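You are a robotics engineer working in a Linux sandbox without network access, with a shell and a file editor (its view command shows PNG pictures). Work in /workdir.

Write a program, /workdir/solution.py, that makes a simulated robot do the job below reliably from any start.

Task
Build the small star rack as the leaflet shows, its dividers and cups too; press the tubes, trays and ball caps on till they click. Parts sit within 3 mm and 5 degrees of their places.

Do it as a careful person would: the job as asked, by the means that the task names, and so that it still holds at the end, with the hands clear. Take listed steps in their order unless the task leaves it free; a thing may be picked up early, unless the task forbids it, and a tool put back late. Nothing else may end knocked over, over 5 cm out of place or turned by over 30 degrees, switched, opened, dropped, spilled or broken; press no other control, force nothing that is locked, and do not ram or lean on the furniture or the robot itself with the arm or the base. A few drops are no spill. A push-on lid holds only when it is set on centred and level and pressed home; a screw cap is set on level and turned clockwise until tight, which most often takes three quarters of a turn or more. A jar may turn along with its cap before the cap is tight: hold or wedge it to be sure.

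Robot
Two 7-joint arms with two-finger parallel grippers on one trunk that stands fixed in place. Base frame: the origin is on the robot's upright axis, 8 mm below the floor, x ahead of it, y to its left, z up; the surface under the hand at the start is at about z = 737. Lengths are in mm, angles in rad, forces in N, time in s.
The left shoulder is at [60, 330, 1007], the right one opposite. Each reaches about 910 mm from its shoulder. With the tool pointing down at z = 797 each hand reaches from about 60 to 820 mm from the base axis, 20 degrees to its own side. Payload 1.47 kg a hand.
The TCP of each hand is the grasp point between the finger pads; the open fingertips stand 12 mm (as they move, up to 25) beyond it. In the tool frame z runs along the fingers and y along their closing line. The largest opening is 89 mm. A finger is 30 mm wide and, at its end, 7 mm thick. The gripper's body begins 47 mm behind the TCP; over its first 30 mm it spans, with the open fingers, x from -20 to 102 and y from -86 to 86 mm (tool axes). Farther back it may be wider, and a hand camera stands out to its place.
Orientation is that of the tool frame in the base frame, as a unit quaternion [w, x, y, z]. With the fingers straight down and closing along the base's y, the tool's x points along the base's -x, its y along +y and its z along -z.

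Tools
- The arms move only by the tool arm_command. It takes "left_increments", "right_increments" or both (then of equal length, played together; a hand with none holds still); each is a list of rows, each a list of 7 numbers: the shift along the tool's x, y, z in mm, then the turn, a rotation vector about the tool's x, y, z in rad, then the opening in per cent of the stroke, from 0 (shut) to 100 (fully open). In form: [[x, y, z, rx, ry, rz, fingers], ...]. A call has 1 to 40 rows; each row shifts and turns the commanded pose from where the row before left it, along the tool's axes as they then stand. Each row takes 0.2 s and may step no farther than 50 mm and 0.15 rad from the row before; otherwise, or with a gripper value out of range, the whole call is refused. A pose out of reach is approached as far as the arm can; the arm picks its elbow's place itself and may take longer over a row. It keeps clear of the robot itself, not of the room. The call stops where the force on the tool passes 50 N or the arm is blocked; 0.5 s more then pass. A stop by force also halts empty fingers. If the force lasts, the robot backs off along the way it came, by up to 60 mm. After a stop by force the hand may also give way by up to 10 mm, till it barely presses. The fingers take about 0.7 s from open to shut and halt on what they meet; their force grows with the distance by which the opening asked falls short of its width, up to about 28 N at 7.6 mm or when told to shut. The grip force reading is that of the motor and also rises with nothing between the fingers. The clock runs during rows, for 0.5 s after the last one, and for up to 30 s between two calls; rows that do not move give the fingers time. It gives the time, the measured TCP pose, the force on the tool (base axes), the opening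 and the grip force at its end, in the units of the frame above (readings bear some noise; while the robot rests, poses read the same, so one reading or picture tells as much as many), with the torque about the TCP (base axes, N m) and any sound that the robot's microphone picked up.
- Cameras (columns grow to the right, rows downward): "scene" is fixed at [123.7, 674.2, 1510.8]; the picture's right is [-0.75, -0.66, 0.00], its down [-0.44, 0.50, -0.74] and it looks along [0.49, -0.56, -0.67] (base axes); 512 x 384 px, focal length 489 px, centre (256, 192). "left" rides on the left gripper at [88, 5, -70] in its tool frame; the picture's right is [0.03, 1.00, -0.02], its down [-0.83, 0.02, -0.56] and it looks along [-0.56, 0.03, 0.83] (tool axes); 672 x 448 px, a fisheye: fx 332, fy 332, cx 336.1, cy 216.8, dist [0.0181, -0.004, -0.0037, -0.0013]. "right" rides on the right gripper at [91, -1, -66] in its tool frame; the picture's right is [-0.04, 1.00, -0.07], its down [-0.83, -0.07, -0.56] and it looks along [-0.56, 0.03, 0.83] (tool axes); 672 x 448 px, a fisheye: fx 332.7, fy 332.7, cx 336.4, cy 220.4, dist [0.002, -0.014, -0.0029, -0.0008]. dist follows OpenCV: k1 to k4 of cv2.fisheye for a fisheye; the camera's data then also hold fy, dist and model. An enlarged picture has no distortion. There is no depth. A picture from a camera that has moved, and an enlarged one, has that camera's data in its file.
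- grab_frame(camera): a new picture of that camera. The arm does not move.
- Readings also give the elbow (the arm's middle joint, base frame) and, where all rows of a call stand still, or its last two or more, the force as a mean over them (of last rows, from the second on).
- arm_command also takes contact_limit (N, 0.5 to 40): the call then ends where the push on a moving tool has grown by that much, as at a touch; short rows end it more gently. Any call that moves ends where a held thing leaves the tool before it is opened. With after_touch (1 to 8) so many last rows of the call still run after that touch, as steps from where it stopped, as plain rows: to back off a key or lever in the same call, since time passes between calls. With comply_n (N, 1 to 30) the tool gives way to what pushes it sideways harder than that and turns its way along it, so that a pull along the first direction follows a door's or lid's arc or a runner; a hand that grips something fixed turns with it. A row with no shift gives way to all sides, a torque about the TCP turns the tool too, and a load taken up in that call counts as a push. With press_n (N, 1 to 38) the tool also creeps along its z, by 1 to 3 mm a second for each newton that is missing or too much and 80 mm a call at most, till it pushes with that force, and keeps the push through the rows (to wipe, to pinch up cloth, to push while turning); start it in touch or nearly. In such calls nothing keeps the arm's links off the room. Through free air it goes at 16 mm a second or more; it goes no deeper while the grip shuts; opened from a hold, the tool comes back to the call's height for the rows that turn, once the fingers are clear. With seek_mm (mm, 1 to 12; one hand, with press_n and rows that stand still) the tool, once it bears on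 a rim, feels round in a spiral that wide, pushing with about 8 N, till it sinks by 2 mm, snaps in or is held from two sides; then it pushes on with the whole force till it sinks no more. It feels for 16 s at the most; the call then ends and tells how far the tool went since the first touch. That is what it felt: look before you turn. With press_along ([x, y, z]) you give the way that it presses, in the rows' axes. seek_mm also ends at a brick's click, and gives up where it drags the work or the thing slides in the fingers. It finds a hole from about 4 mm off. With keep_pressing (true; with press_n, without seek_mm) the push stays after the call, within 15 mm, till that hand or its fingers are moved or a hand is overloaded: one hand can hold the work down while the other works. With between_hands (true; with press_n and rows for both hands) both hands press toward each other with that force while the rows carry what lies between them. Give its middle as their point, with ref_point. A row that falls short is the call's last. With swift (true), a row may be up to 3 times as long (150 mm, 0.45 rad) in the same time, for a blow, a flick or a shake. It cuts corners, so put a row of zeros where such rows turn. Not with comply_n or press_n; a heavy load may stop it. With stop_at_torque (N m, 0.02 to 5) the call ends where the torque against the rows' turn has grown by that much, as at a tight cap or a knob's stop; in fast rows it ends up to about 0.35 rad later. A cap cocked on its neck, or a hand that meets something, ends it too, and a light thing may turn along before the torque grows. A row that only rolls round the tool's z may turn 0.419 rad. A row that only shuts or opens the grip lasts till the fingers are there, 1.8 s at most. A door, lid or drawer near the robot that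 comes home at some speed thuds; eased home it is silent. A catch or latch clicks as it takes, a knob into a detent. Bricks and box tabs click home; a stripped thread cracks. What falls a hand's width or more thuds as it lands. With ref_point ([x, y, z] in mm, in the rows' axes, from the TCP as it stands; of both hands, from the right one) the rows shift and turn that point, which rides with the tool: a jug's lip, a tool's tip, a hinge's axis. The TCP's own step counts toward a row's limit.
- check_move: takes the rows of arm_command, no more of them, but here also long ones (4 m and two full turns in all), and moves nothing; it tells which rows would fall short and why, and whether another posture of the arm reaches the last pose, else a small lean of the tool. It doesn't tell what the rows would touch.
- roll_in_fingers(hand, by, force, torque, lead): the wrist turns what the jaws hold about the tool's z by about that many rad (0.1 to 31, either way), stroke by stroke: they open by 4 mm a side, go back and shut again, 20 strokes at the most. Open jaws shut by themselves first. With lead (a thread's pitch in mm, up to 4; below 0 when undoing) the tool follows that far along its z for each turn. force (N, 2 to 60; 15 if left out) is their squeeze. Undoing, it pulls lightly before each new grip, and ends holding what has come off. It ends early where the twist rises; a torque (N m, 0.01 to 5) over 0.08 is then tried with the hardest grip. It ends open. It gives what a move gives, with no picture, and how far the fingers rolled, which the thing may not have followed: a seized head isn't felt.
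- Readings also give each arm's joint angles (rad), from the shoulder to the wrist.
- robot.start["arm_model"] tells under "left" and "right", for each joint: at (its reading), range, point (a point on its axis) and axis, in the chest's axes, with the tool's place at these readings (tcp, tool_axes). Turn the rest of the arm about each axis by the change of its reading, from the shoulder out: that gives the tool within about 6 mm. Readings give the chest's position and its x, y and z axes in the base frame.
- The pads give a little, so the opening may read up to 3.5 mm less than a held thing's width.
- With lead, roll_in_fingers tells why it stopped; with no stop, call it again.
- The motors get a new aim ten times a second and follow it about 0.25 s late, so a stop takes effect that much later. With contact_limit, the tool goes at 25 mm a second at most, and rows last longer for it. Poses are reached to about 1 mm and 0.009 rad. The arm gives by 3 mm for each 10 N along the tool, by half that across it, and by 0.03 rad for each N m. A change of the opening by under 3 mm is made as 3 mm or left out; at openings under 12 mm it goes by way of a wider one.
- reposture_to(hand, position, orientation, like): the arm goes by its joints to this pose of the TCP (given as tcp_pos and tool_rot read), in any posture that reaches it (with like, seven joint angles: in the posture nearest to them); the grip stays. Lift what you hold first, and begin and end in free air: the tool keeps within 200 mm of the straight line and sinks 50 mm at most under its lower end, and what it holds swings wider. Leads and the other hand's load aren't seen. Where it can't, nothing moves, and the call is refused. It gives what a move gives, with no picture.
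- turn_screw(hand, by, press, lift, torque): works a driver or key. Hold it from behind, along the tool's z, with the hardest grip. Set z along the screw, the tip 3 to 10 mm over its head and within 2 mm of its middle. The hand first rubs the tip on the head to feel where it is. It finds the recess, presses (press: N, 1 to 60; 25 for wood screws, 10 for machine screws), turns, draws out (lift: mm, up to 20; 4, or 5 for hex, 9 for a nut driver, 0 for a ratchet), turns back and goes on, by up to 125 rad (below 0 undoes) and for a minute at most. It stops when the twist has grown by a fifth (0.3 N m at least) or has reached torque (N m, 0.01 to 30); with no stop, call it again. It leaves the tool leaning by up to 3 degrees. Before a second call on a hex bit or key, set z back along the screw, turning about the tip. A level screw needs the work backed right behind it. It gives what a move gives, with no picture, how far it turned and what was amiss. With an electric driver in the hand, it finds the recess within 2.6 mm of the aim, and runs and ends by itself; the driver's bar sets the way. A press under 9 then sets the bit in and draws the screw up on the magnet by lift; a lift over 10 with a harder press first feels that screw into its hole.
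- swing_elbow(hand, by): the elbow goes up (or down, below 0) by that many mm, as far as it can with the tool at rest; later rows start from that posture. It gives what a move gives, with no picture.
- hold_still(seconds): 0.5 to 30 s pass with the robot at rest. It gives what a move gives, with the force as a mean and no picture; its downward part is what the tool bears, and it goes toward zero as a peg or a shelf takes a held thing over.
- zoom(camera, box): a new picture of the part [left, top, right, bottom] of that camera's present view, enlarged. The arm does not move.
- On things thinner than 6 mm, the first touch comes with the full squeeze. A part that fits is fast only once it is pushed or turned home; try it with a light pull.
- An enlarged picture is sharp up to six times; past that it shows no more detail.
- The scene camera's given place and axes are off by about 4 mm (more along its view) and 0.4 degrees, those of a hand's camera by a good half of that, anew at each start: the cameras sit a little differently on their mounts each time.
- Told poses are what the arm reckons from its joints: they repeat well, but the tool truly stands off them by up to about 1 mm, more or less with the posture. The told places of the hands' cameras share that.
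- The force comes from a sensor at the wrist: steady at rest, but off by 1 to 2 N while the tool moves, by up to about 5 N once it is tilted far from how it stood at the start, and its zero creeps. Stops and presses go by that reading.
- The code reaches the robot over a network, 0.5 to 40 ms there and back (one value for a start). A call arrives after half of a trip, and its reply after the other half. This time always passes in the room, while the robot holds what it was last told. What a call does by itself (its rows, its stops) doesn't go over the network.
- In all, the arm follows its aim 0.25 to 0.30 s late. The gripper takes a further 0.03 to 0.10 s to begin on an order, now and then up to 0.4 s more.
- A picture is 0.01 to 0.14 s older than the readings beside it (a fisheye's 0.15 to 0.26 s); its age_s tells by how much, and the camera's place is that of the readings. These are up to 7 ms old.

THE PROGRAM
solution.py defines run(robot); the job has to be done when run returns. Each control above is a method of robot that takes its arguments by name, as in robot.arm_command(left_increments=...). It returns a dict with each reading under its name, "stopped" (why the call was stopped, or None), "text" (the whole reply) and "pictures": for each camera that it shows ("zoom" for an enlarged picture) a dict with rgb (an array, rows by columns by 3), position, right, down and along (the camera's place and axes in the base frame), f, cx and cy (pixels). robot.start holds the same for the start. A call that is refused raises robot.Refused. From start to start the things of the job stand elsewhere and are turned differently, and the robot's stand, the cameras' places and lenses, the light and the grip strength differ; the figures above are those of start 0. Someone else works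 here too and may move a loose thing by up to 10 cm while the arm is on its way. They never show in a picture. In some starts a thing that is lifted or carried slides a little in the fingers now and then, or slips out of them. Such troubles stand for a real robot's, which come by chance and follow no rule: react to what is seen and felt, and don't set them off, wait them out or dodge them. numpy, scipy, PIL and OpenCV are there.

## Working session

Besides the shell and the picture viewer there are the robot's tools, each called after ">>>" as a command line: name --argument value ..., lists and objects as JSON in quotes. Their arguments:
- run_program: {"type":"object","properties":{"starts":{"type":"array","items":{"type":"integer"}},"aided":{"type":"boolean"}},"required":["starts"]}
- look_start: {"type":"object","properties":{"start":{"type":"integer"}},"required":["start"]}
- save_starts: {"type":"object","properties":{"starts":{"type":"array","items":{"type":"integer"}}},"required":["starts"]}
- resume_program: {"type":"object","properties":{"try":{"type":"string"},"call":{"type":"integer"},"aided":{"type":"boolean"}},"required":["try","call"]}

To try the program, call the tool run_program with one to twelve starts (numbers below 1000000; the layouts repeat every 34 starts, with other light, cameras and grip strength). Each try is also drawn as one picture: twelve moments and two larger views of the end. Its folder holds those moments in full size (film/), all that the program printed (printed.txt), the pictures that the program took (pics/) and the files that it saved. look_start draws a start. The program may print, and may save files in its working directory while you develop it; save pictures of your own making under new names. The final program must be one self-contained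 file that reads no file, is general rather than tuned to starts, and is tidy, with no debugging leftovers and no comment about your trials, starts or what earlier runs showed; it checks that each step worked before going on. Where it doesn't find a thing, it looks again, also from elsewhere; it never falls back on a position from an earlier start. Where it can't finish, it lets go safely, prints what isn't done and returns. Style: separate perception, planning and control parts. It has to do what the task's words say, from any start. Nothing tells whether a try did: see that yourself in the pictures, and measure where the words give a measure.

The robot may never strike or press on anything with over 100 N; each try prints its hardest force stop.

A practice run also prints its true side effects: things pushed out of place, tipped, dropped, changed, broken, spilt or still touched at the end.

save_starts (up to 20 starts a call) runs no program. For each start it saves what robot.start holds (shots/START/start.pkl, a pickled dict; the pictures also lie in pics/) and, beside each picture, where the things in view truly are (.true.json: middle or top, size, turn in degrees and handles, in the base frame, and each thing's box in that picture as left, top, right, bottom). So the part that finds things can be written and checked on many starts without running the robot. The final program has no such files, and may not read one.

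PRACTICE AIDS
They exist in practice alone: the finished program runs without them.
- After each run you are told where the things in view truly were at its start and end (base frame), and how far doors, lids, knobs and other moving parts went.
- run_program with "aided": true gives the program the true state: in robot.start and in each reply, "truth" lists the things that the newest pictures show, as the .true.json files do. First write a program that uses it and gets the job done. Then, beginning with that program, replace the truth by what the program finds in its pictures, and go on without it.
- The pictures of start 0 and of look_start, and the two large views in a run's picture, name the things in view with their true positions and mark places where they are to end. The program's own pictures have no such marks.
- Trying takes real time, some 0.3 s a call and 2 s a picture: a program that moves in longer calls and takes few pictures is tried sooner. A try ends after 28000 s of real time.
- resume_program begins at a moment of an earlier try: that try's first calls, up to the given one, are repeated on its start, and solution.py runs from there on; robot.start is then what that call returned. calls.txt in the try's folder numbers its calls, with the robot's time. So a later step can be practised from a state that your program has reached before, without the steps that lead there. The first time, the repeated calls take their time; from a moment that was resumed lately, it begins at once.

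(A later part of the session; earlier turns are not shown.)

```bash
cd /workdir && cat src/80_job.py src/75_skills.py
```

```text
# ======================================================================================
# THE JOB
# ======================================================================================

SPARE_TRIES = 12


class Job:
    def __init__(self, robot):
        self.scene = Scene()
        self.hands = Hands(robot, self.scene)

    def open_seats(self, step):
        taken = [part.seat[:3, 3] for part in self.scene.built if step.takes(part)]
        return [seat for seat in step.seats if all(length(seat[:3, 3] - place) > 10 for place in taken)]

    def done(self, step):
        return not self.open_seats(step) and all(part.home for part in self.scene.built if step.takes(part))

    def steps_for(self, part):
        """The steps still to be done that take such a part."""
        return [step for step in LEAFLET if step.takes(part) and not self.done(step)]

    def candidates(self, step):
        """The loose parts that a step takes; missing ones are looked for first."""
        scene, hands = self.scene, self.hands
        if scene.missing():
            hands.search(lambda: not scene.missing(), most=3)
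        if not hands.search(lambda: any(step.takes(part) for part in scene.loose)):
            raise Trouble(f"no {step.colour} {step.kind} is to be found")
        return [part for part in scene.loose if step.takes(part)]

    def relay(self, part, goal, later=None):
        """Moves a loose part to a spot from where it can go to its goal."""
        hands = self.hands
        grasps = open_grasps(hands.arms, hands.terrain(part), part)
        rest = plan_relay(hands.arms, self.scene, part, grasps, goal, later)
        arm = None if rest is None else hands.pick_up(part, rest, grasps)
        if arm is None:
            raise Trouble(f"no hand can get at the {part}")
        hands.set_down(arm, rest)

    def fetch(self, part, goal):
        """Takes a part for a goal, by way of the other hand or of stopovers if need be, and gives the arm that holds it."""
        hands = self.hands
        for _ in range(4):
            if tilt_of(part.at) > 0.5 and not part.examined:
                hands.examine(hands.view_of(part.middle, 210), part)
            arm = hands.pick_up(part, goal)
            if arm is None and part.kind == "divider":
                giver = hands.pick_up(part, None, shoulder_grasps())
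                arm = giver and hands.hand_over(giver, goal)
            if arm:
                return arm
            self.relay(part, goal)
        raise Trouble(f"the {part} can't be brought to its place")

    def terrain_before(self, step, rack):
        """The terrain as it will be when the last part of a step is fetched."""
        steps_done = LEAFLET[:LEAFLET.index(step) + 1]
        built = [Part(done.colour, done.kind, rack @ seat) for done in steps_done[:-1] for seat in done.seats]
        later = [part for part in self.scene.loose if not step.takes(part) and any(other.takes(part) for other in LEAFLET[len(steps_done):])]
        return Terrain(self.scene.board, built + later)

    def clear_round(self, rack, base):
        """Moves away the parts that are in the way of the rack, or that it would shut in as it grows."""
        for part in self.scene.loose:
            gap = outside_rack(rack[None], apply(part.at, HULLS[part.kind]))[0]
            if part is not base and part in self.scene.parts and gap < (8 if part.kind == "divider" and base else 130):
                step = self.steps_for(part)[0]
                later, goal = self.terrain_before(step, rack), rack @ step.seats[0]
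                if gap < 8 or not any(stays_in_reach(self.hands.arms, part, rack @ seat, later) for seat in step.seats):
                    try:
                        self.relay(part, goal, later)
                    except Trouble as trouble:
                        self.recover(trouble)

    def lay_base(self, step):
        """Puts the base tray where the rack can be built."""
        hands, base = self.hands, self.candidates(step)[0]
        site = choose_site(hands.arms, self.scene, base)
        if gap_between(site, base.at)[0] > 0:
            self.clear_round(site, base)
            arm = self.fetch(base, site)
            hands.set_down(arm, site)
            hands.examine(arm, base)
        base.seat, base.home = pose(), True

    def add_part(self, step):
        """Builds one more part of a step in."""
        scene, hands = self.scene, self.hands
        part = next((part for part in scene.built if not part.home), None)
        holder = next((arm for arm in hands.arms if arm.load), None)
        if holder:
            part, seats = holder.load.part, self.open_seats(step)
            hands.seat(holder, min(seats, key=lambda seat: plan_put(holder, hands.terrain(), scene.rack @ seat) is None))
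        elif part is None:
            if step.kind == "tube" and len(self.open_seats(step)) == len(step.seats):
                self.clear_round(scene.rack, None)
            parts, seats = self.candidates(step), self.open_seats(step)
            laters = [self.terrain_before(later, scene.rack) for later in self.steps_for(parts[0])[1:]]
            i, j = choose_pair(hands.arms, scene, parts, [scene.rack @ seat for seat in seats], laters)
            part = parts[i]
            hands.seat(self.fetch(part, scene.rack @ seats[j]), seats[j])
        if not part.home:
            hands.finish(part)

    def recover(self, trouble):
        """Gets the hands clear and empty after a trouble; a part that is due and has no other place is kept in hand."""
        scene, hands = self.scene, self.hands
        if isinstance(trouble, Slipped):
            hands.hint = trouble.where
        for arm in hands.arms:
            if arm.busy:
                hands.lift_clear(arm)
        for arm in hands.arms:
            if arm.load:
                part, due = arm.load.part, next(step for step in LEAFLET if not self.done(step))
                goal = scene.rack @ self.steps_for(part)[0].seats[0] if scene.built else part.at
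                rest = plan_unload(hands.arms, arm, scene, goal)
                if rest is not None:
                    hands.set_down(arm, rest)
                elif not scene.built or not due.takes(part):
                    raise Trouble(f"there is no room to put the {part} down")

    def persist(self, action, done):
        """Repeats an action till done() holds, and recovers from a few troubles on the way."""
        trouble, spare = None, SPARE_TRIES
        while trouble or not done():
            try:
                if trouble:
                    self.recover(trouble)
                    trouble = None
                else:
                    action()
            except Trouble as new:
                trouble, spare = new, spare - 1
                if spare < 0:
                    raise
                print(f"Trying again: {new}.")

    def build(self):
        self.persist(self.hands.survey, lambda: self.scene.parts)
        for step in LEAFLET:
            action = self.lay_base if step is LEAFLET[0] else self.add_part
            self.persist(functools.partial(action, step), functools.partial(self.done, step))

    def leave(self):
        """Puts down whatever is still held, and takes both hands away."""
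        hands = self.hands
        for arm in sorted(hands.arms, key=lambda arm: not arm.busy):
            for action in (hands.abandon_load, hands.rest, hands.lift_clear, hands.rest):
                try:
                    action(arm)
                except Trouble as trouble:
                    print(f"While leaving: {trouble}.")


def run(robot):
    job = Job(robot)
    try:
        job.build()
    except Trouble as trouble:
        print(f"Stopped: {trouble}.")
    finally:
        job.leave()
    undone = [f"{number} ({step.colour} {step.kind})" for number, step in enumerate(LEAFLET, 1) if not job.done(step)]
    print("Steps not done: " + ", ".join(undone) if undone else "The rack is built.")


# ======================================================================================
# CONTROL: looking, taking, putting and pressing
# ======================================================================================

# Half the width (mm) of an enlarged picture of each kind, and how far over its seat each first meets the rack.
CLOSE_UP = {"tray": 125, "divider": 75, "tube": 48, "cap": 32, "cup": 55}
ENTRY = {"tray": PEG, "divider": RIM - FLOOR_TOP, "tube": PEG, "cap": PEG, "cup": 16.0}
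HOVER, SEATED = 16.0, 4.5
# The force (N) under which the chamfers guide each kind in, and where to aim, try after try, if they don't.
GUIDING = {"tray": 7.0, "divider": 4.0, "tube": 10.0, "cap": 10.0, "cup": 4.0}
NUDGES = [0 * X] * 2 + [1.3 * turn(Z * side * DEG) @ X for side in (60, 240, 120, 300, 0, 180)] + [0 * X]
# Where to press each push fit, one spot after the other till it clicks.
PRESS_SPOTS = {"tray": [(x, y, FLOOR_TOP) for x, y in ((0, 0), (25, 0), (-25, 0), (0, 18), (0, -18))],
               "tube": [Z * TUBE_LENGTH] * 3, "cap": [Z * (BALL_HEIGHT + BALL_RADIUS)] * 3}
TOUCH, PRESS = 4.0, (14.0, 23.0, 31.0, 37.0, 42.0)


class Hands:
    """Both arms at work on a scene; one works while the other rests."""

    def __init__(self, robot, scene):
        self.scene = scene
        self.arms = [Arm(robot, side) for side in ("left", "right")]
        self.hint = scene.board[:3, 3]

    @property
    def loads(self):
        return [arm.load.part for arm in self.arms if arm.load]

    def terrain(self, without=None):
        return Terrain(self.scene.board, self.scene.others(without))

    def other(self, arm):
        return self.arms[arm is self.arms[0]]

    def rest(self, arm):
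        if arm.busy:
            arm.follow(plan_route(arm, self.terrain(), arm.rest))
            if abs(arm.joints[2]) > 0.8:
                arm.unwind()
            if not arm.load and arm.asked < STROKE:
                arm.set_opening(STROKE)
            arm.busy = False

    def travel(self, arm, goal, opening=None, alone=True):
        """Brings a hand to a goal; an arm that can't get there, or winds itself up, starts anew from its rest pose."""
        if alone:
            self.rest(self.other(arm))
        for again in (False, True):
            if again:
                self.rest(arm)
            route = plan_route(arm, self.terrain(), goal, opening)
            if len(route) < 4 or arm.can_follow(route):
                arm.busy = True
                if opening is not None:
                    arm.asked = opening
                arm.follow(route)
                if again or len(route) < 4 or not arm.wound:
                    return
        raise arm.failure(goal, "can't get to where it should go")

    def lift_clear(self, arm, least=0.0):
        """Goes straight up till the fingers, and what they hold, are over everything near them."""
        points = hand_points(arm, round(arm.opening))[0]
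        if arm.load:
            points = np.vstack([points, apply(arm.load.held, HULLS[arm.load.part.kind])])
        rise = max(self.terrain().rise_in_transit(apply(arm.aim, points), 6) + 5, least)
        if rise > 1:
            arm.move(shifted(arm.aim, Z * min(rise, 90)), 9)

    def view_of(self, target, distance, way=-Z, spin=None):
        """Brings a camera to where it sees a target, from farther off if there is no room, and gives that arm."""
        try:
            arm, tool = plan_look(self.arms, self.terrain(), target, distance, way, spin)
        except Trouble:
            if distance > 450:
                raise
            return self.view_of(target, distance + 50, way, spin)
        self.travel(arm, tool, None if arm.load else STROKE)
        return arm

    def survey(self):
        """Looks over the whole table, if need be once more from elsewhere, and finds the board and the parts."""
        spots = [(370, 340), (590, 360), (590, 120), (370, 110), (370, -110), (590, -120), (590, -360), (370, -340)]
        views = [self.view_of(np.array((x, y, BOARD_GUESS)), 360, spin=math.pi).look() for x, y in spots]
        board = find_board(views)
        if board.support < 0.6:
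            views += [self.view_of(np.array((1.3 * x - 140, 1.2 * y, BOARD_GUESS)), 300).look() for x, y in spots[::-1]]
            board = find_board(views)
        if board.support < SURE:
            raise Trouble("the board is not to be seen")
        self.scene.board = shifted(board.at, Z * 1.5)
        self.scene.find(views)
        if not self.scene.parts:
            raise Trouble("no part is to be seen")
        self.scene.level_board()
        self.search(lambda: not self.scene.missing(), views, 6)

    def hidden_share(self, spot, way, parts):
        """How much of the ground round a spot some parts hide from a camera that looks along a way."""
        blockers = Shape()
        for part in parts:
            blockers.add_solids(part.shape, part.at)
        return blockers.hides(spot + grid(steps(24, 12), steps(24, 12), [0]), spot - 300 * way).mean()

    def study(self, colour, spot):
        """Looks at a spot from several sides for a missing part of a colour; gives that part, or None."""
        ways = [-Z] + [unit((math.cos(side), math.sin(side), -1.3)) for side in np.arange(8) * math.pi / 4]
        views = []
        for _ in range(4):
            def cost(way):
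                overlap = sum(max(0.9 - angle_between(way, spot - view.eye), 0) for view in views)
                return overlap + self.hidden_share(spot, way, self.scene.parts)

            ways.sort(key=cost)
            views.append(self.view_of(spot, 340 if (colour, "tray") in KIT else 240, ways.pop(0)).look())
        return self.scene.find_tumbled(views, self.loads, colour, spot)

    def search(self, found, views=(), most=12):
        """Looks, each time where least has been seen, till found() holds; tells whether it does."""
        scene, views, studied = self.scene, list(views), []
        for count in range(most):
            if found():
                break
            spot = scene.least_seen(views, self.hint)
            ways = [-Z] + [unit((math.cos(side), math.sin(side), -1.3)) for side in count + np.arange(6)]
            way = min(ways, key=lambda way: self.hidden_share(spot, way, scene.built))
            if scene.built and count == 2:
                spot, way = scene.top_tray.middle, -Z
            views.append(self.view_of(spot, 330 if count % 3 < 2 else 250, way).look())
            scene.find(views[-8:], self.loads, spot, (230, 280))
            for colour, place in scene.sightings(views[-1], self.loads):
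                wanted = not found() and any(colour == other for other, _ in scene.missing(self.loads))
                if wanted and len(studied) < 5 and all(length(place - other) > 45 for other in studied):
                    studied.append(place)
                    self.study(colour, place)
        return found()

    def examine(self, arm, part):
        """Fits a loose part from close by, and sees whether its neighbours are still where they were."""
        scene, wide = self.scene, arm.look()
        scene.forget_moved(wide, part)
        if not scene.refit(part, wide if part.kind == "tray" else arm.look(part.middle, CLOSE_UP[part.kind] + 6)):
            scene.parts.remove(part)
            self.hint = part.middle
            for colour, place in scene.sightings(wide, self.loads):
                if colour == part.colour and length((place - part.middle)[:2]) < CLOSE_UP[part.kind] and self.study(colour, place):
                    break
            raise Trouble(f"the {part} does not lie as it seemed to")
        if scene.missing(self.loads):
            scene.find([wide], self.loads, part.middle, (200, 200))

    def side_views(self, arm, target, radius):
        """What the resting arm sees of a target at the rack, lined up by the top tray."""
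        view, tray = self.other(arm).look(target, radius), self.scene.top_tray
        view.hand.add_solids(hand_shape(arm.opening, arm.mount), arm.at)
        return [view] if register(view.mask(self.scene.others(tray) + self.loads), tray.shape, tray.at) else []

    def look_at_load(self, arm, at_rack=False):
        """Measures how the hand holds its load and, at the rack, where that stands; tells whether the load was seen.

        The hand's own camera sees a divider edge-on, so the other arm has to help with that."""
        load, part = arm.load, arm.load.part
        if arm.opening < 0.35 * min(load.grasp.width, 3):
            raise Slipped(arm)
        if part.kind == "cap" and arm.opening < 2 * SLEEVE_RADIUS - 3:
            load.lodge(arm.opening)
            return False
        part.at = arm.at @ load.held
        views = [arm.look()] + ([arm.look(part.middle - 8 * Z, CLOSE_UP[part.kind] + 6)] if part.kind in ROUND else [])
        if at_rack:
            self.see_rack(views)
            if part.kind == "divider":
                views += self.side_views(arm, part.middle - 15 * Z, 100)
        fit = fit_held(load, [view.mask(self.scene.parts) for view in views])
        edge_on = part.kind == "divider" and load.grasp.width < SHOULDER and len(views) < 2
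        if fit.support > SURE and not edge_on:
            load.held = inverse(views[0].tool) @ fit.at
        part.at = arm.at @ load.held
        return fit.support > SURE

    def grip(self, pick, part, origin):
        """Shuts the fingers on a part."""
        arm = pick.arm
        arm.set_opening(0)
        arm.load = Load(part, pick.grasp, inverse(pick.tool) @ part.at, origin)
        if not pick.grasp.fits(arm.opening):
            slipped = Slipped(arm)
            arm.failures.append(pick.tool)
            arm.set_opening(min(max(pick.grasp.opening, arm.opening + 4), STROKE))
            raise slipped

    def pick_up(self, part, goal, grasps=None):
        """Takes a loose part so that it can go to a goal, and gives the arm; None if no arm can do that."""
        arm = None
        for _ in range(4):
            terrain = self.terrain(part)
            pick = plan_pick(self.arms, terrain, part, goal, grasps or GRASPS[part.kind])
            if pick is None:
                return None
            fingers = apply(pick.tool, hand_points(pick.arm, round(pick.grasp.opening))[0])
            over = shifted(pick.tool, Z * max(APPROACH, terrain.top + TUBE_LENGTH + 12 - fingers[:, 2].min()))
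            distance, angle = gap_between(pick.arm.aim, over)
            if pick.arm is arm and distance < 14 and angle < 0.3:
                break
            arm = pick.arm
            self.travel(arm, over, pick.grasp.opening)
            self.examine(arm, part)
        arm = pick.arm
        self.travel(arm, over, pick.grasp.opening)
        self.hint, part.examined, part.studied = part.middle, False, False
        way = [pick.tool @ pose(-Z * 20)] * bool(abs(pick.tool[2, 1]) > 0.15) + [pick.tool]
        if any(arm.feel(tool, TOUCH + 1) > 3.5 for tool in way):
            raise arm.failure(pick.tool, f"met something on its way to the {part}")
        if pick.grasp.by_the_tips and not arm.stopped:
            arm.feel(shifted(pick.tool, -Z * 5), TOUCH - 1, 1.5)
        self.scene.parts.remove(part)
        self.grip(pick, part, part.at)
        self.lift_clear(arm)
        self.look_at_load(arm)
        return arm

    def hand_over(self, giver, goal):
        """Has the other hand take a load in such a way that it can go to a goal, and gives that arm."""
        taker, load = self.other(giver), giver.load
        tool, pick = plan_hand_over(giver, taker, self.terrain(), goal)
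        self.rest(giver)
        self.travel(taker, pick.tool @ pose(-Z * STAND_OFF), pick.grasp.opening + 6)
        self.travel(giver, tool @ pose(-Z * STAND_OFF), alone=False)
        giver.move(tool)
        before = tool @ load.held
        self.look_at_load(giver)
        pick.tool = load.part.at @ inverse(before) @ pick.tool
        try:
            taker.move(pick.tool @ pose(-Z * APPROACH))
            if taker.feel(pick.tool, TOUCH) > 3.5:
                raise taker.failure(pick.tool, f"met something on its way to the {load.part}")
            self.grip(pick, load.part, load.origin)
            giver.load = None
            giver.set_opening(load.grasp.opening)
        finally:
            for arm in (giver, taker):
                if not arm.load:
                    arm.move(arm.aim @ pose(-Z * STAND_OFF))
        self.rest(giver)
        return taker

    def carry_over(self, arm, goal, height):
        """Brings the load to a height over a goal."""
        tool = plan_put(arm, self.terrain(), goal)
        if tool is None:
            raise Trouble(f"the {arm.load.part} can't be put down as it is held")
        self.travel(arm, shifted(tool, Z * height))

    def tool_for(self, arm, goal):
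        """The tool pose nearest to the present one that puts the load at a goal."""
        load = arm.load
        return nearest_like(load.part.kind, goal, arm.aim @ load.held) @ inverse(load.held)

    def let_go(self, arm):
        """Opens the fingers and rises; the load is then part of the scene again."""
        load, arm.load = arm.load, None
        load.part.at = self.scene.come_to_rest(load.part.kind, arm.at @ load.held)
        self.scene.parts.append(load.part)
        arm.set_opening(load.grasp.opening)
        self.lift_clear(arm)

    def set_down(self, arm, goal):
        """Puts the load down on the board."""
        self.carry_over(arm, goal, TUBE_LENGTH + 14)
        self.look_at_load(arm)
        tool = self.tool_for(arm, goal)
        arm.move(shifted(tool, Z * (TUBE_LENGTH + 8)))
        self.hint = goal[:3, 3]
        if arm.feel(shifted(tool, Z * 5), TOUCH) > 8:
            raise Trouble(f"the {arm.load.part} met something on its way down")
        if not arm.stopped:
            arm.feel(shifted(tool, -Z * 5), TOUCH - 1.5, 1.5)
        self.let_go(arm)

    def abandon_load(self, arm):
        """Lowers a load, if there is one, till it rests on something, and lets go."""
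        if arm.load:
            lowest = apply(arm.aim @ arm.load.held, HULLS[arm.load.part.kind])[:, 2].min()
            arm.busy = True
            arm.feel(shifted(arm.aim, Z * (self.scene.board[2, 3] - BOARD_THICKNESS - lowest)), TOUCH)
            self.let_go(arm)

    def see_rack(self, views, without=None):
        """Fits the rack in some views; if it is not there, looks for it."""
        if not self.scene.fit_rack(views, self.loads, without):
            for way in (-Z, (0, 0.6, -1), (0, -0.6, -1)):
                if self.scene.find_rack(self.view_of(self.scene.top_tray.middle, 280, way).look()):
                    break
            raise Trouble("the rack is not where it was")

    def seat(self, arm, seat):
        """Lowers the load into its seat in the rack, and lets go."""
        scene, part, clicks = self.scene, arm.load.part, arm.clicks
        entry = ENTRY[part.kind]
        self.carry_over(arm, scene.rack @ seat, entry + HOVER)
        for nudge in NUDGES:
            if not self.look_at_load(arm, True):
                raise Trouble(f"the {part} is askew in the hand")
            tool = self.tool_for(arm, scene.rack @ shifted(seat, nudge))
            distance, angle = gap_between(arm.aim, shifted(tool, Z * (entry + HOVER)))
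            if distance > 7 or angle > 0.09:
                self.carry_over(arm, scene.rack @ seat, entry + HOVER)
                continue
            arm.settle(shifted(tool, Z * (entry + 2.5)))
            arm.feel(shifted(tool, Z * (2.5 if part.kind == "cap" else -1)), GUIDING[part.kind], 1.5)
            if arm.at[2, 3] - tool[2, 3] < SEATED + 0.5:
                if part.kind in ROUND and not (self.look_at_load(arm) and offset_between(part.kind, scene.rack @ seat, part.at) < 12):
                    raise Trouble(f"the {part} has moved in the hand")
                part.seat = inverse(scene.rack) @ nearest_like(part.kind, scene.rack @ seat, part.at)
                part.home = arm.clicks > clicks
                self.let_go(arm)
                scene.move_rack(scene.rack)
                return
            arm.move(shifted(arm.aim, Z * (tool[2, 3] + entry + HOVER - arm.aim[2, 3])), 6)
        raise Trouble(f"the {part} does not go into its place")

    def check_seated(self, arm, part):
        """Looks whether a part sits at its seat; if in doubt, from more sides. One that does not is loose again."""
        scene, views = self.scene, [arm.look()]
        self.see_rack(views, None if part.kind == "tray" else part)
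        if part.kind != "tray":
            views += self.side_views(arm, part.middle, 100)
        fit = scene.fit_seated(part, views)
        if fit.support > 0.55 and offset_between(part.kind, part.at, fit.at) < SEATED:
            return
        scene.parts.remove(part)
        self.hint = part.middle
        found = self.study(part.colour, part.middle)
        if not found or found.kind != part.kind or offset_between(part.kind, part.at, found.at) > SEATED:
            raise Trouble(f"the {part} did not stay in its place")
        scene.parts[scene.parts.index(found)] = part

    def press(self, part, spot):
        """Presses a spot of a part down with shut fingertips, and tells whether there was a click."""
        arm, tool = plan_press(self.arms, self.terrain(), apply(part.at, spot))
        self.travel(arm, shifted(tool, Z * 15), 0)
        before, clicks = apply(part.at, spot), arm.clicks
        self.see_rack([arm.look()])
        tool = shifted(tool, apply(part.at, spot) - before)
        arm.move(shifted(tool, Z * 9), 5)
        idle = arm.force
        if arm.feel(shifted(tool, -Z * 6), TOUCH - 1, 2.0):
            arm.bear_down(PRESS, idle)
        arm.move(shifted(tool, Z * 15), 6)
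        return arm.clicks > clicks

    def finish(self, part):
        """Presses a seated part home where it is a push fit, and checks it."""
        if not any(self.press(part, spot) for spot in PRESS_SPOTS.get(part.kind, [])):
            self.check_seated(next(arm for arm in self.arms if arm.busy), part)
        part.home = True
```

```bash
cd /workdir && cat src/60_grasps.py
```

```text
# ======================================================================================
# PLANNING: grasps, places to put things, and poses to press and to look from
# ======================================================================================

class Grasp:
    """A pinch of a part: the tool's pose in the part's frame, the width between the pads, and where on them it sits."""

    def __init__(self, tool, width, pad, cost=0.0):
        self.tool, self.width, self.pad, self.cost = tool, width, pad, cost
        self.opening = width + (11.0 if width < 6 else 9.0)

    @property
    def by_the_tips(self):
        """Whether the part is so flat that the fingertips have to rest on the floor beside it."""
        return fingertip(self.width) - self.pad[2] < 3

    def fits(self, opening):
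        """Whether shut fingers that stand this far apart may hold the part in this way."""
        return max(self.width - 4.6, 0.35 * self.width) < opening < self.width + 2.6


def pinch(point, width, yaw, tilt, pad=(0, 10), cost=0.0, twist=0):
    """The grasp of a point of a part by a point of the pads (along x, and back from the tips); angles in degrees.

    With yaw 0 the fingers close along the part's y; a positive tilt about that line raises the camera."""
    axes = turn(Z * yaw * DEG) @ DOWN @ turn(Y * tilt * DEG) @ turn(Z * twist * DEG)
    pad = np.array((pad[0], 0, fingertip(width) - pad[1]))
    return Grasp(pose(point - axes @ pad, axes), width, pad, cost)


def lean_cost(tilt):
    return 0.35 * (tilt / 30) ** 2


# A round part that lies is taken with a corner of the pads, by a tool that leans as far as it will over the seat.
GRASPS = {
    "tray": [pinch((88, 0, RIM - 12), 3, yaw, tilt, (0, 12), lean_cost(tilt)) for yaw in (90, -90) for tilt in range(-30, 31, 10)],
    "divider": [pinch(Z * 30, 3.1, 90, tilt, (0, depth), cost + lean_cost(tilt))
                for tilt in range(-45, 31, 15) for depth, cost in ((15, 0), (9, 0.6))],
    "tube": [pinch(Z * 58, 16, 0, tilt, (0, 11), lean_cost(tilt)) for tilt in range(-30, 31, 15)]
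    + [pinch(Z * 50, 16, 0, tilt, (-10, 5.6), 1.5) for tilt in (-35, -45, -55)]
    + [pinch(Z * 35, 16, 0, -90, (0, 6.5), 1.5)],
    "cap": [pinch(BALL, 21, 0, tilt, (0, depth), lean_cost(tilt)) for tilt, depth in ((-25, 11.5), (-12, 13), (0, 15), (20, 12))]
    + [pinch(BALL, 21, 0, tilt, (0, 9), 0.8 + lean_cost(tilt)) for tilt in (-36, -25, -12, 0, 20, 34)]
    + [pinch(BALL, 21, 0, tilt, (-8.5, 6.8), 0.8 + lean_cost(tilt + 42)) for tilt in (-26, -34, -42, -50, -58, -70, -110)]
    + [pinch(BALL, 21, 0, 56, (8.5, 6.8), 2.0)]
    + [pinch(BALL, 21, 0, tilt, (0, depth), cost) for tilt in (-83, 83) for depth, cost in ((8, 1.2), (3.8, 6.0))]
    + [pinch(Z * 14, 28, 0, -90, (x, 7.5), 3.0, twist) for x in (-7, 0, 7) for twist in (90, -90)],
    "cup": [pinch((18.1, 0, 34), 1.8, yaw, tilt, (0, 13), lean_cost(tilt)) for yaw in (90, -90) for tilt in range(-20, 21, 10)]
    + [pinch((3, 0, 30), 56, yaw, tilt, cost=1.2 + lean_cost(tilt)) for yaw in (0, 180) for tilt in (-45, -30, -15, 0, 20, 45)],
}


APPROACH = 35.0


def across_cap(angle):
    """The line from a cap's ball to the rim of its sleeve along which pads meet it at an angle (degrees)."""
    closing = turn(X * -angle * DEG) @ Y
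    ends = np.array([BALL - BALL_RADIUS * closing, SLEEVE_RADIUS * Y * (angle < 90)])
    return ends.mean(0), closing, (ends[1] - ends[0]) @ closing


# Where a part that lies awkwardly may be pinched to move it: a point, the closing line and the width.
SHOULDER = 30
ROUGH_LINES = {
    "tray": [((88, y, 38), X, 3) for y in (-34, 0, 34)] + [((x, 60, 38), Y, 3) for x in (-62, -20, 20, 62)],
    "divider": [((0, 42, 15), Z, SHOULDER), ((0, 0, 21.5), Z, DIVIDER_HEIGHT), ((0, 0, 33), X, 3.1), ((0, 46, 17), X, 3.1)],
    "tube": [((0, 0, z), Y, 16) for z in (10, 22, 35)] + [((0, 0, 35), Z, TUBE_LENGTH)],
    "cap": [(BALL, Y, 21)] + [across_cap(angle) for angle in (30, 50, 70, 90)],
    "cup": [((x, 0, z), Y, 56) for x in (-7, 7) for z in (13, 32)] + [((0, y, 13), X, 38) for y in (-14, 14)]
    + [((-3.6, y, 36), X, 45.3) for y in (-12, 12)] + [((0, y, 22.75), Z, 45.5) for y in (-20, 20)],
}


@functools.lru_cache(maxsize=None)
def rough_grasps(kind):
    """Pinches along a kind's rough lines from all sides from which both pads touch the part, and nothing else does."""
    grasps, shape = [], SHAPES[kind]
    for point, closing, width in ROUGH_LINES[kind]:
        tip, fingers = fingertip(width), finger_shape(width + 2).skin(3.0)
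        pads = [grid(steps(12, 2), [side * width / 2], tip - np.arange(2, 36, 2)) for side in (-1, 1)]
        places = [(0, 11, 3.0), (0, 6.5, 3.5), (-9, 6, 4.5), (9, 6, 4.5)] + [(0, 0.8, 5.0)] * (kind == "divider" and width > 6)
        for way, angle, (x, depth, cost) in itertools.product((1, -1), range(0, 360, 15), places):
            axes, pad = swing(Y, way * closing) @ turn(Y * angle * DEG), np.array((x, 0, tip - depth))
            tool = pose(point - axes @ pad, axes)
            if shape.distance(apply(tool, fingers)).min() > 0 and all(shape.distance(apply(tool, face)).min() < 0.7 for face in pads):
                grasps.append(Grasp(tool, width, pad, cost))
    return grasps


def squared_up(kind, at):
    """A round part's pose turned about its own axis so that its y is level, or along the base's y if it stands."""
    if kind not in ROUND:
        return at
    level = np.cross(Z, at[:3, 2]) if tilt_of(at) > 0.1 else np.cross(at[:3, 2], X)
    return at @ level_pose(0, 0, 0, math.atan2(-level @ at[:3, 0], level @ at[:3, 1]))


def rate_grasps(arms, terrain, kind, poses, grasps=None):
    """The cost and the best tool pose of each grasp of a part at some poses: arms by poses by grasps."""
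    grasps = grasps or GRASPS[kind]
    poses = np.array([squared_up(kind, at) for at in poses])
    tools = poses[:, None, None] @ SYMMETRIES[kind] @ np.array([grasp.tool for grasp in grasps])[:, None]
    costs, openings = np.empty((len(arms), *tools.shape[:3])), np.array([grasp.opening for grasp in grasps])
    for (k, arm), opening in itertools.product(enumerate(arms), set(openings)):
        chosen = tools[:, openings == opening]
        costs[k][:, openings == opening] = rate(arm, terrain, chosen.reshape(-1, 4, 4), opening, APPROACH).reshape(chosen.shape[:3])
    best = np.take_along_axis(tools[None], costs.argmin(-1)[..., None, None, None], 3)[:, :, :, 0]
    return costs.min(-1) + [grasp.cost / 2 for grasp in grasps], best


def shoulder_grasps():
    """Pinches of a fallen divider by its edges that leave its tab free for the other hand."""
    return [grasp for grasp in rough_grasps("divider") if grasp.width == SHOULDER and abs(grasp.tool[0, 2]) > 0.8 and not grasp.pad[0]]


def open_grasps(arms, terrain, part):
    """The usual grasps, and the best of the rough ones for a part as it lies."""
    grasps = rough_grasps(part.kind)
    costs = rate_grasps(arms, terrain, part.kind, [part.at], grasps)[0].min((0, 1))
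    return GRASPS[part.kind] + [grasps[k] for k in np.argsort(costs)[:10 if part.kind in ROUND else 150] if costs[k] < HARDEST]


class Load:
    """A part in a hand; held is its pose in the tool frame, origin where it was taken from."""

    def __init__(self, part, grasp, held, origin):
        self.part, self.grasp, self.held, self.origin = part, grasp, held, origin

    def lodge(self, opening):
        """Takes a cap that has slid back off the pads to stand at the fingertips, as it will come out there."""
        self.held = pose(Z * (fingertip(opening) + 2), DOWN)

    def as_grasp(self):
        return Grasp(inverse(self.held), self.grasp.width, self.grasp.pad)


class Pick:
    """How to take a part so that the same hand can bring it to a goal."""

    def __init__(self, arm, grasp, tool, cost):
        self.arm, self.grasp, self.tool, self.cost = arm, grasp, tool, cost


HARDEST = 16.0


def plan_pick(arms, terrain, part, goal, grasps):
    """The best Pick with one of some grasps, or None; the terrain is without the part, and there may be no goal."""
    costs, tools = rate_grasps(arms, terrain, part.kind, [part.at] + [goal] * (goal is not None), grasps)
    totals = costs.sum(1) + [[0.0 if arm.busy else 0.3] for arm in arms]
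    k, g = np.unravel_index(totals.argmin(), totals.shape)
    return Pick(arms[k], grasps[g], tools[k, 0, g], totals[k, g]) if totals[k, g] < HARDEST else None


def plan_put(arm, terrain, goal):
    """The tool pose that brings an arm's load to a goal, or nearly down to it, or None."""
    load = arm.load
    for short in (0, 3, 7):
        costs, tools = rate_grasps([arm], terrain, load.part.kind, [shifted(goal, Z * short)], [load.as_grasp()])
        if costs.min() < 2 * HARDEST:
            return shifted(tools[0, 0, 0], -Z * short)
    return None


def transfer_costs(arms, scene, parts, goals):
    """The cost of bringing each of some like parts to each goal with one hand."""
    ends = rate_grasps(arms, Terrain(scene.board, scene.built), parts[0].kind, goals)[0]
    starts = [rate_grasps(arms, Terrain(scene.board, scene.others(part)), part.kind, [part.at])[0] for part in parts]
    return np.array([(start + ends).min((0, 2)) for start in starts])


def choose_pair(arms, scene, parts, goals, laters):
    """Which part to bring to which goal next, as two indices; the rest should stay easy too, also in later terrains."""
    costs = np.minimum(transfer_costs(arms, scene, parts, goals), HARDEST)
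    for later in laters:
        reach = rate_grasps(arms, later, parts[0].kind, [part.at for part in parts])[0].min((0, 2))
        costs -= 0.7 * np.minimum(reach, HARDEST)[:, None]
    return min(zip(*linear_sum_assignment(costs)), key=lambda pair: costs[pair])


FOOTPRINT = {"tray": 116, "divider": 60, "tube": 36, "cap": 16, "cup": 38}


def free_spots(terrain, board, kind, count=7):
    """Roomy spots on the bare board, well apart, those between the two arms first."""
    radius = FOOTPRINT[kind]
    spots = apply(board, grid(*[steps(half - radius - 8, 10) for half in BOARD_HALF], [0]))
    spots = spots[terrain.heights(spots, radius + 12) < terrain.top + 1]
    crowding = sum(terrain.heights(spots, radius + margin) > terrain.top + height for margin, height in ((32, 1), (56, 20), (96, 100)))
    chosen = []
    for spot in spots[np.argsort(length(spots[:, :2] - (400, 0)) + 90 * crowding)]:
        if len(chosen) < count and all(length(spot - other) > 70 for other in chosen):
            chosen.append(spot)
    return chosen


def resting_poses(kind, spot):
    """Ways to put a part down at a spot."""
    return [level_pose(*spot, yaw) @ rest for rest, period in RESTS[kind]
            for yaw in np.arange(0, max(360 if kind == "cup" else period, 1), 30) * DEG]


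def plan_stopover(arms, now, later, board, kind, first_leg, goal, also=()):
    """Where to put a part down so that it can be taken from there to a goal, or None.

    now and later are the terrains of the two legs; first_leg rates resting poses; also holds more such poses."""
    both = Terrain(board, [])
    both.fine = np.maximum(now.fine, later.fine)
    rests = [rest for spot in free_spots(both, board, kind) for rest in resting_poses(kind, spot)] + list(also)
    if not rests:
        return None
    costs = rate_grasps(arms, later, kind, [goal] + rests)[0]
    second = (costs[:, :1] + costs[:, 1:]).min((0, 2))
    totals = first_leg(rests) + np.minimum(second, HARDEST + 4) + [0.5 * (tilt_of(rest) > 0.5) for rest in rests]
    return rests[totals.argmin()] if np.isfinite(totals.min()) else None


def plan_relay(arms, scene, part, grasps, goal, later=None):
    """Where to put a loose part down first, as it can't go to its goal from where it is, or later won't be able to."""
    now = Terrain(scene.board, scene.others(part))

    def first_leg(rests):
        costs = rate_grasps(arms, now, part.kind, [part.at] + rests, grasps)[0]
        totals = (costs[:, :1] + costs[:, 1:]).min((0, 2))
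        return np.where(totals < HARDEST, totals, np.inf)

    return plan_stopover(arms, now, later or now, scene.board, part.kind, first_leg, goal)


def plan_unload(arms, arm, scene, goal):
    """Where an arm can put its load down for another try."""
    now, load = Terrain(scene.board, scene.parts), arm.load

    def first_leg(rests):
        return rate_grasps([arm], now, load.part.kind, rests, [load.as_grasp()])[0][0, :, 0]

    return plan_stopover(arms, now, now, scene.board, load.part.kind, first_leg, goal, [load.origin])


def stays_in_reach(arms, part, goal, later):
    """Whether a part can still be taken, for a goal or a stopover, when the terrain has become a later one."""
    costs = rate_grasps(arms, later, part.kind, [part.at, goal])[0]
    return costs.sum(1).min() < HARDEST / 2 or (part.kind in ROUND and costs[:, 0].min() < 2.5)


def outside_rack(sites, points, beyond=(8, 8)):
    """How far the nearest of some points is from the outline of a rack at each site."""
    local = (points[None, :, :2] - sites[:, None, :2, 3]) @ sites[:, :2, :2]
    return length(np.maximum(np.abs(local) - POSTS[0] - beyond, 0)).min(1)


def choose_site(arms, scene, base):
    """The base tray's place: flat on the board, in easy reach to the top, and with room round it. It may stay."""
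    board = scene.board
    places = grid(steps(105, 7.5), steps(200, 20), [0], np.arange(0, 180, 15) * DEG)
    sites = np.array([base.at] + [board @ level_pose(*place) for place in places])
    feet = apply_each(sites, np.c_[POSTS, np.zeros(4)])
    stretch = np.min([length(feet[..., :2] - arm.chain.shoulder[:2]) for arm in arms], 0)
    cost = np.sum((np.maximum(stretch - 570, 0) / 70) ** 2, 1) + 1.5 * sites[:, 0, 0] ** 2
    cost += (sites[:, 1, 3] / 80) ** 2 + 1.5 * (np.arange(len(sites)) > 0)
    cost[(np.abs(apply(inverse(board), feet)[..., :2]) > BOARD_HALF - 9).any((1, 2))] = np.inf
    cost[outside_rack(sites, apply(board, STANDS.skin(8.0))) < 2] = np.inf
    dividers = []
    for part in scene.others(base):
        open_ = np.flatnonzero(np.isfinite(cost))
        gap = outside_rack(sites[open_], apply(part.at, HULLS[part.kind][::1 + len(HULLS[part.kind]) // 300]))
        cost[open_] += np.where(gap < 8, {"cap": 2.0, "cup": 8.0, "tube": 8.0, "divider": 30.0, "tray": np.inf}[part.kind], 0)
        cost[open_] += np.clip(1 - gap / {"cap": 110, "cup": 90, "tube": 50, "tray": 30, "divider": 25}[part.kind], 0, 1)
        if part.kind == "divider":
            dividers.append(outside_rack(sites, part.middle[None]))
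    for gap in np.sort(dividers, 0)[2:]:
        cost += 3 * np.clip(1 - gap / 85, 0, 1)
    if not np.isfinite(cost.min()):
        raise Trouble("there is no room for the rack on the board")
    return sites[cost.argmin()]


def many_tools(leans, spin_count):
    """Axes of tools that lean by some angles (degrees) toward eight sides, with so many spins each."""
    ways = [turn(Z * side * math.pi / 4) @ turn(Y * lean * DEG) @ -Z for lean in leans for side in range(8 if lean else 1)]
    return np.array([pose(axes=tool_axes(way, 2 * math.pi * k / spin_count)) for way in ways for k in range(spin_count)])


MEETING_TOOLS, STAND_OFF = many_tools((30, 45, 60, 75), 12), 70.0
LOOKING_TOOLS = many_tools((0, 13, 26, 40, 55), 12)
PRESSING_TOOLS = np.array([level_pose(0, 0, 0, yaw) @ pose(axes=DOWN @ turn(Y * tilt * DEG))
                           for yaw in np.arange(0, 360, 15) * DEG for tilt in (0, -12, -22, -32, 15, 28)])


def rate_in_air(arm, terrain, tools):
    """A cost for holding a hand at each pose in mid-air, and for coming there along the fingers."""
    cost = np.where(tools[:, 2, 2] > 0.05, np.inf, 0)
    cost[terrain.rise_in_transit(apply_each(tools, hand_shape(SHOULDER, arm.mount).skin(25.0)), 48) > 0] = np.inf
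    for failed in arm.failures:
        cost += 4 * (np.sum(tools[:, :3, :3] * failed[:3, :3], (1, 2)) > 2.85)
    for back in (0, STAND_OFF):
        open_ = np.flatnonzero(np.isfinite(cost))
        if len(open_):
            strain, links, _ = arm.chain.strain(tools[open_] @ pose(-Z * back))
            cost[open_] += np.where(terrain.rise(links, ARM_RADIUS + 28) + ARM_RADIUS + 28 > 0, np.inf, strain / 2)
    return cost


def plan_hand_over(giver, taker, terrain, goal):
    """The giver's pose, and the Pick by which the other hand takes its load for a goal; each comes from its own side."""
    load, side = giver.load, np.sign(giver.chain.shoulder[1])
    kind, hand = load.part.kind, hand_shape(load.grasp.opening, giver.mount)
    tools = MEETING_TOOLS[side * MEETING_TOOLS[:, 1, 2] < -0.3]
    spots = grid((380, 470, 560), (-170, 0, 170), terrain.top + np.array((170, 280, 390)))
    tools = np.concatenate([shifted(tools, spot) for spot in spots])
    costs = rate_in_air(giver, terrain, tools) + (tools[:, 2, 3] - terrain.top) / 200
    tools, costs = tools[np.argsort(costs)[:500]], np.sort(costs)[:500]
    best = (None, Pick(taker, None, None, np.inf))
    for grasp, end in zip(GRASPS[kind], rate_grasps([taker], terrain, kind, [goal])[0][0, 0]):
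        fingers, body = hand_points(taker, round(grasp.opening))
        for offset in load.held @ SYMMETRIES[kind] @ grasp.tool:
            room = hand.distance(apply(offset, body)).min()
            if end < HARDEST and room > 15 and hand.distance(apply(offset, fingers)).min() > 3:
                apart = side * ((tools @ offset)[:, 1, 2] - tools[:, 1, 2])
                totals = costs + end + rate_in_air(taker, terrain, tools @ offset) + 60 / room + 5 * (1.5 - apart)
                k = totals.argmin()
                if totals[k] < best[1].cost:
                    best = (tools[k], Pick(taker, grasp, tools[k] @ offset, totals[k]))
    if best[0] is None:
        raise Trouble(f"the {load.part} can't be handed over")
    return best


def best_tool(arms, terrain, tools, costs, opening, lift=0.0):
    """The arm and the tool pose with the least cost, counting the given costs of the poses (arms by poses)."""
    totals = np.array([costs[k] + rate(arm, terrain, tools[k], opening, lift) + 0.4 * (not arm.busy) for k, arm in enumerate(arms)])
    k, n = np.unravel_index(totals.argmin(), totals.shape)
    if totals[k, n] > 2 * HARDEST:
        raise Trouble("no arm can get there")
    return arms[k], tools[k][n]


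def plan_press(arms, terrain, spot):
    """The arm, and the pose at which its shut fingertips just touch a spot from above."""
    tools = PRESSING_TOOLS.copy()
    slant = tools[:, 2, 0]
    noses = np.stack([-11.9 * np.sign(slant.round(3)), 0 * slant, fingertip(0) - 4 + 0 * slant], 1)
    tools[:, :3, 3] = spot + 4 * Z - np.einsum("nij,nj->ni", tools[:, :3, :3], noses)
    costs = (np.abs(slant) > 0.01) * 0.6 + (slant / 0.35) ** 2
    arm, tool = best_tool(arms, terrain, [shifted(tools, 5 * Z)] * len(arms), [costs] * len(arms), 0, 20)
    return arm, shifted(tool, -5 * Z)


def plan_look(arms, terrain, target, distance, way=-Z, spin=None):
    """The arm and the pose from which its camera sees a target from a distance, as nearly along a way as can be."""
    tools, costs = [], []
    for arm in arms:
        sights = LOOKING_TOOLS[:, :3, :3] @ arm.mount[:3, :3] @ unit((0, -0.14, 1))
        cost = (np.arccos(np.clip(sights @ unit(way), -1, 1)) / 0.25) ** 2
        if spin is not None:
            cost += np.array([wrap(spin_of(tool) - spin) / 0.7 for tool in LOOKING_TOOLS]) ** 2
        near = np.argsort(cost)[:90]
        tools.append(shifted(LOOKING_TOOLS[near], target - distance * sights[near] - LOOKING_TOOLS[near, :3, :3] @ arm.mount[:3, 3]))
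        body = hand_shape(STROKE, arm.mount).skin(16.0)
        if arm.load:
            body = np.vstack([body, apply(arm.load.held, HULLS[arm.load.part.kind])])
        blocked = terrain.rise_in_transit(apply_each(tools[-1], body), 12) > 0
        costs.append(np.where(blocked, np.inf, cost[near] + 5.0 * bool(arm.load)))
    return best_tool(arms, terrain, tools, costs, STROKE)
```

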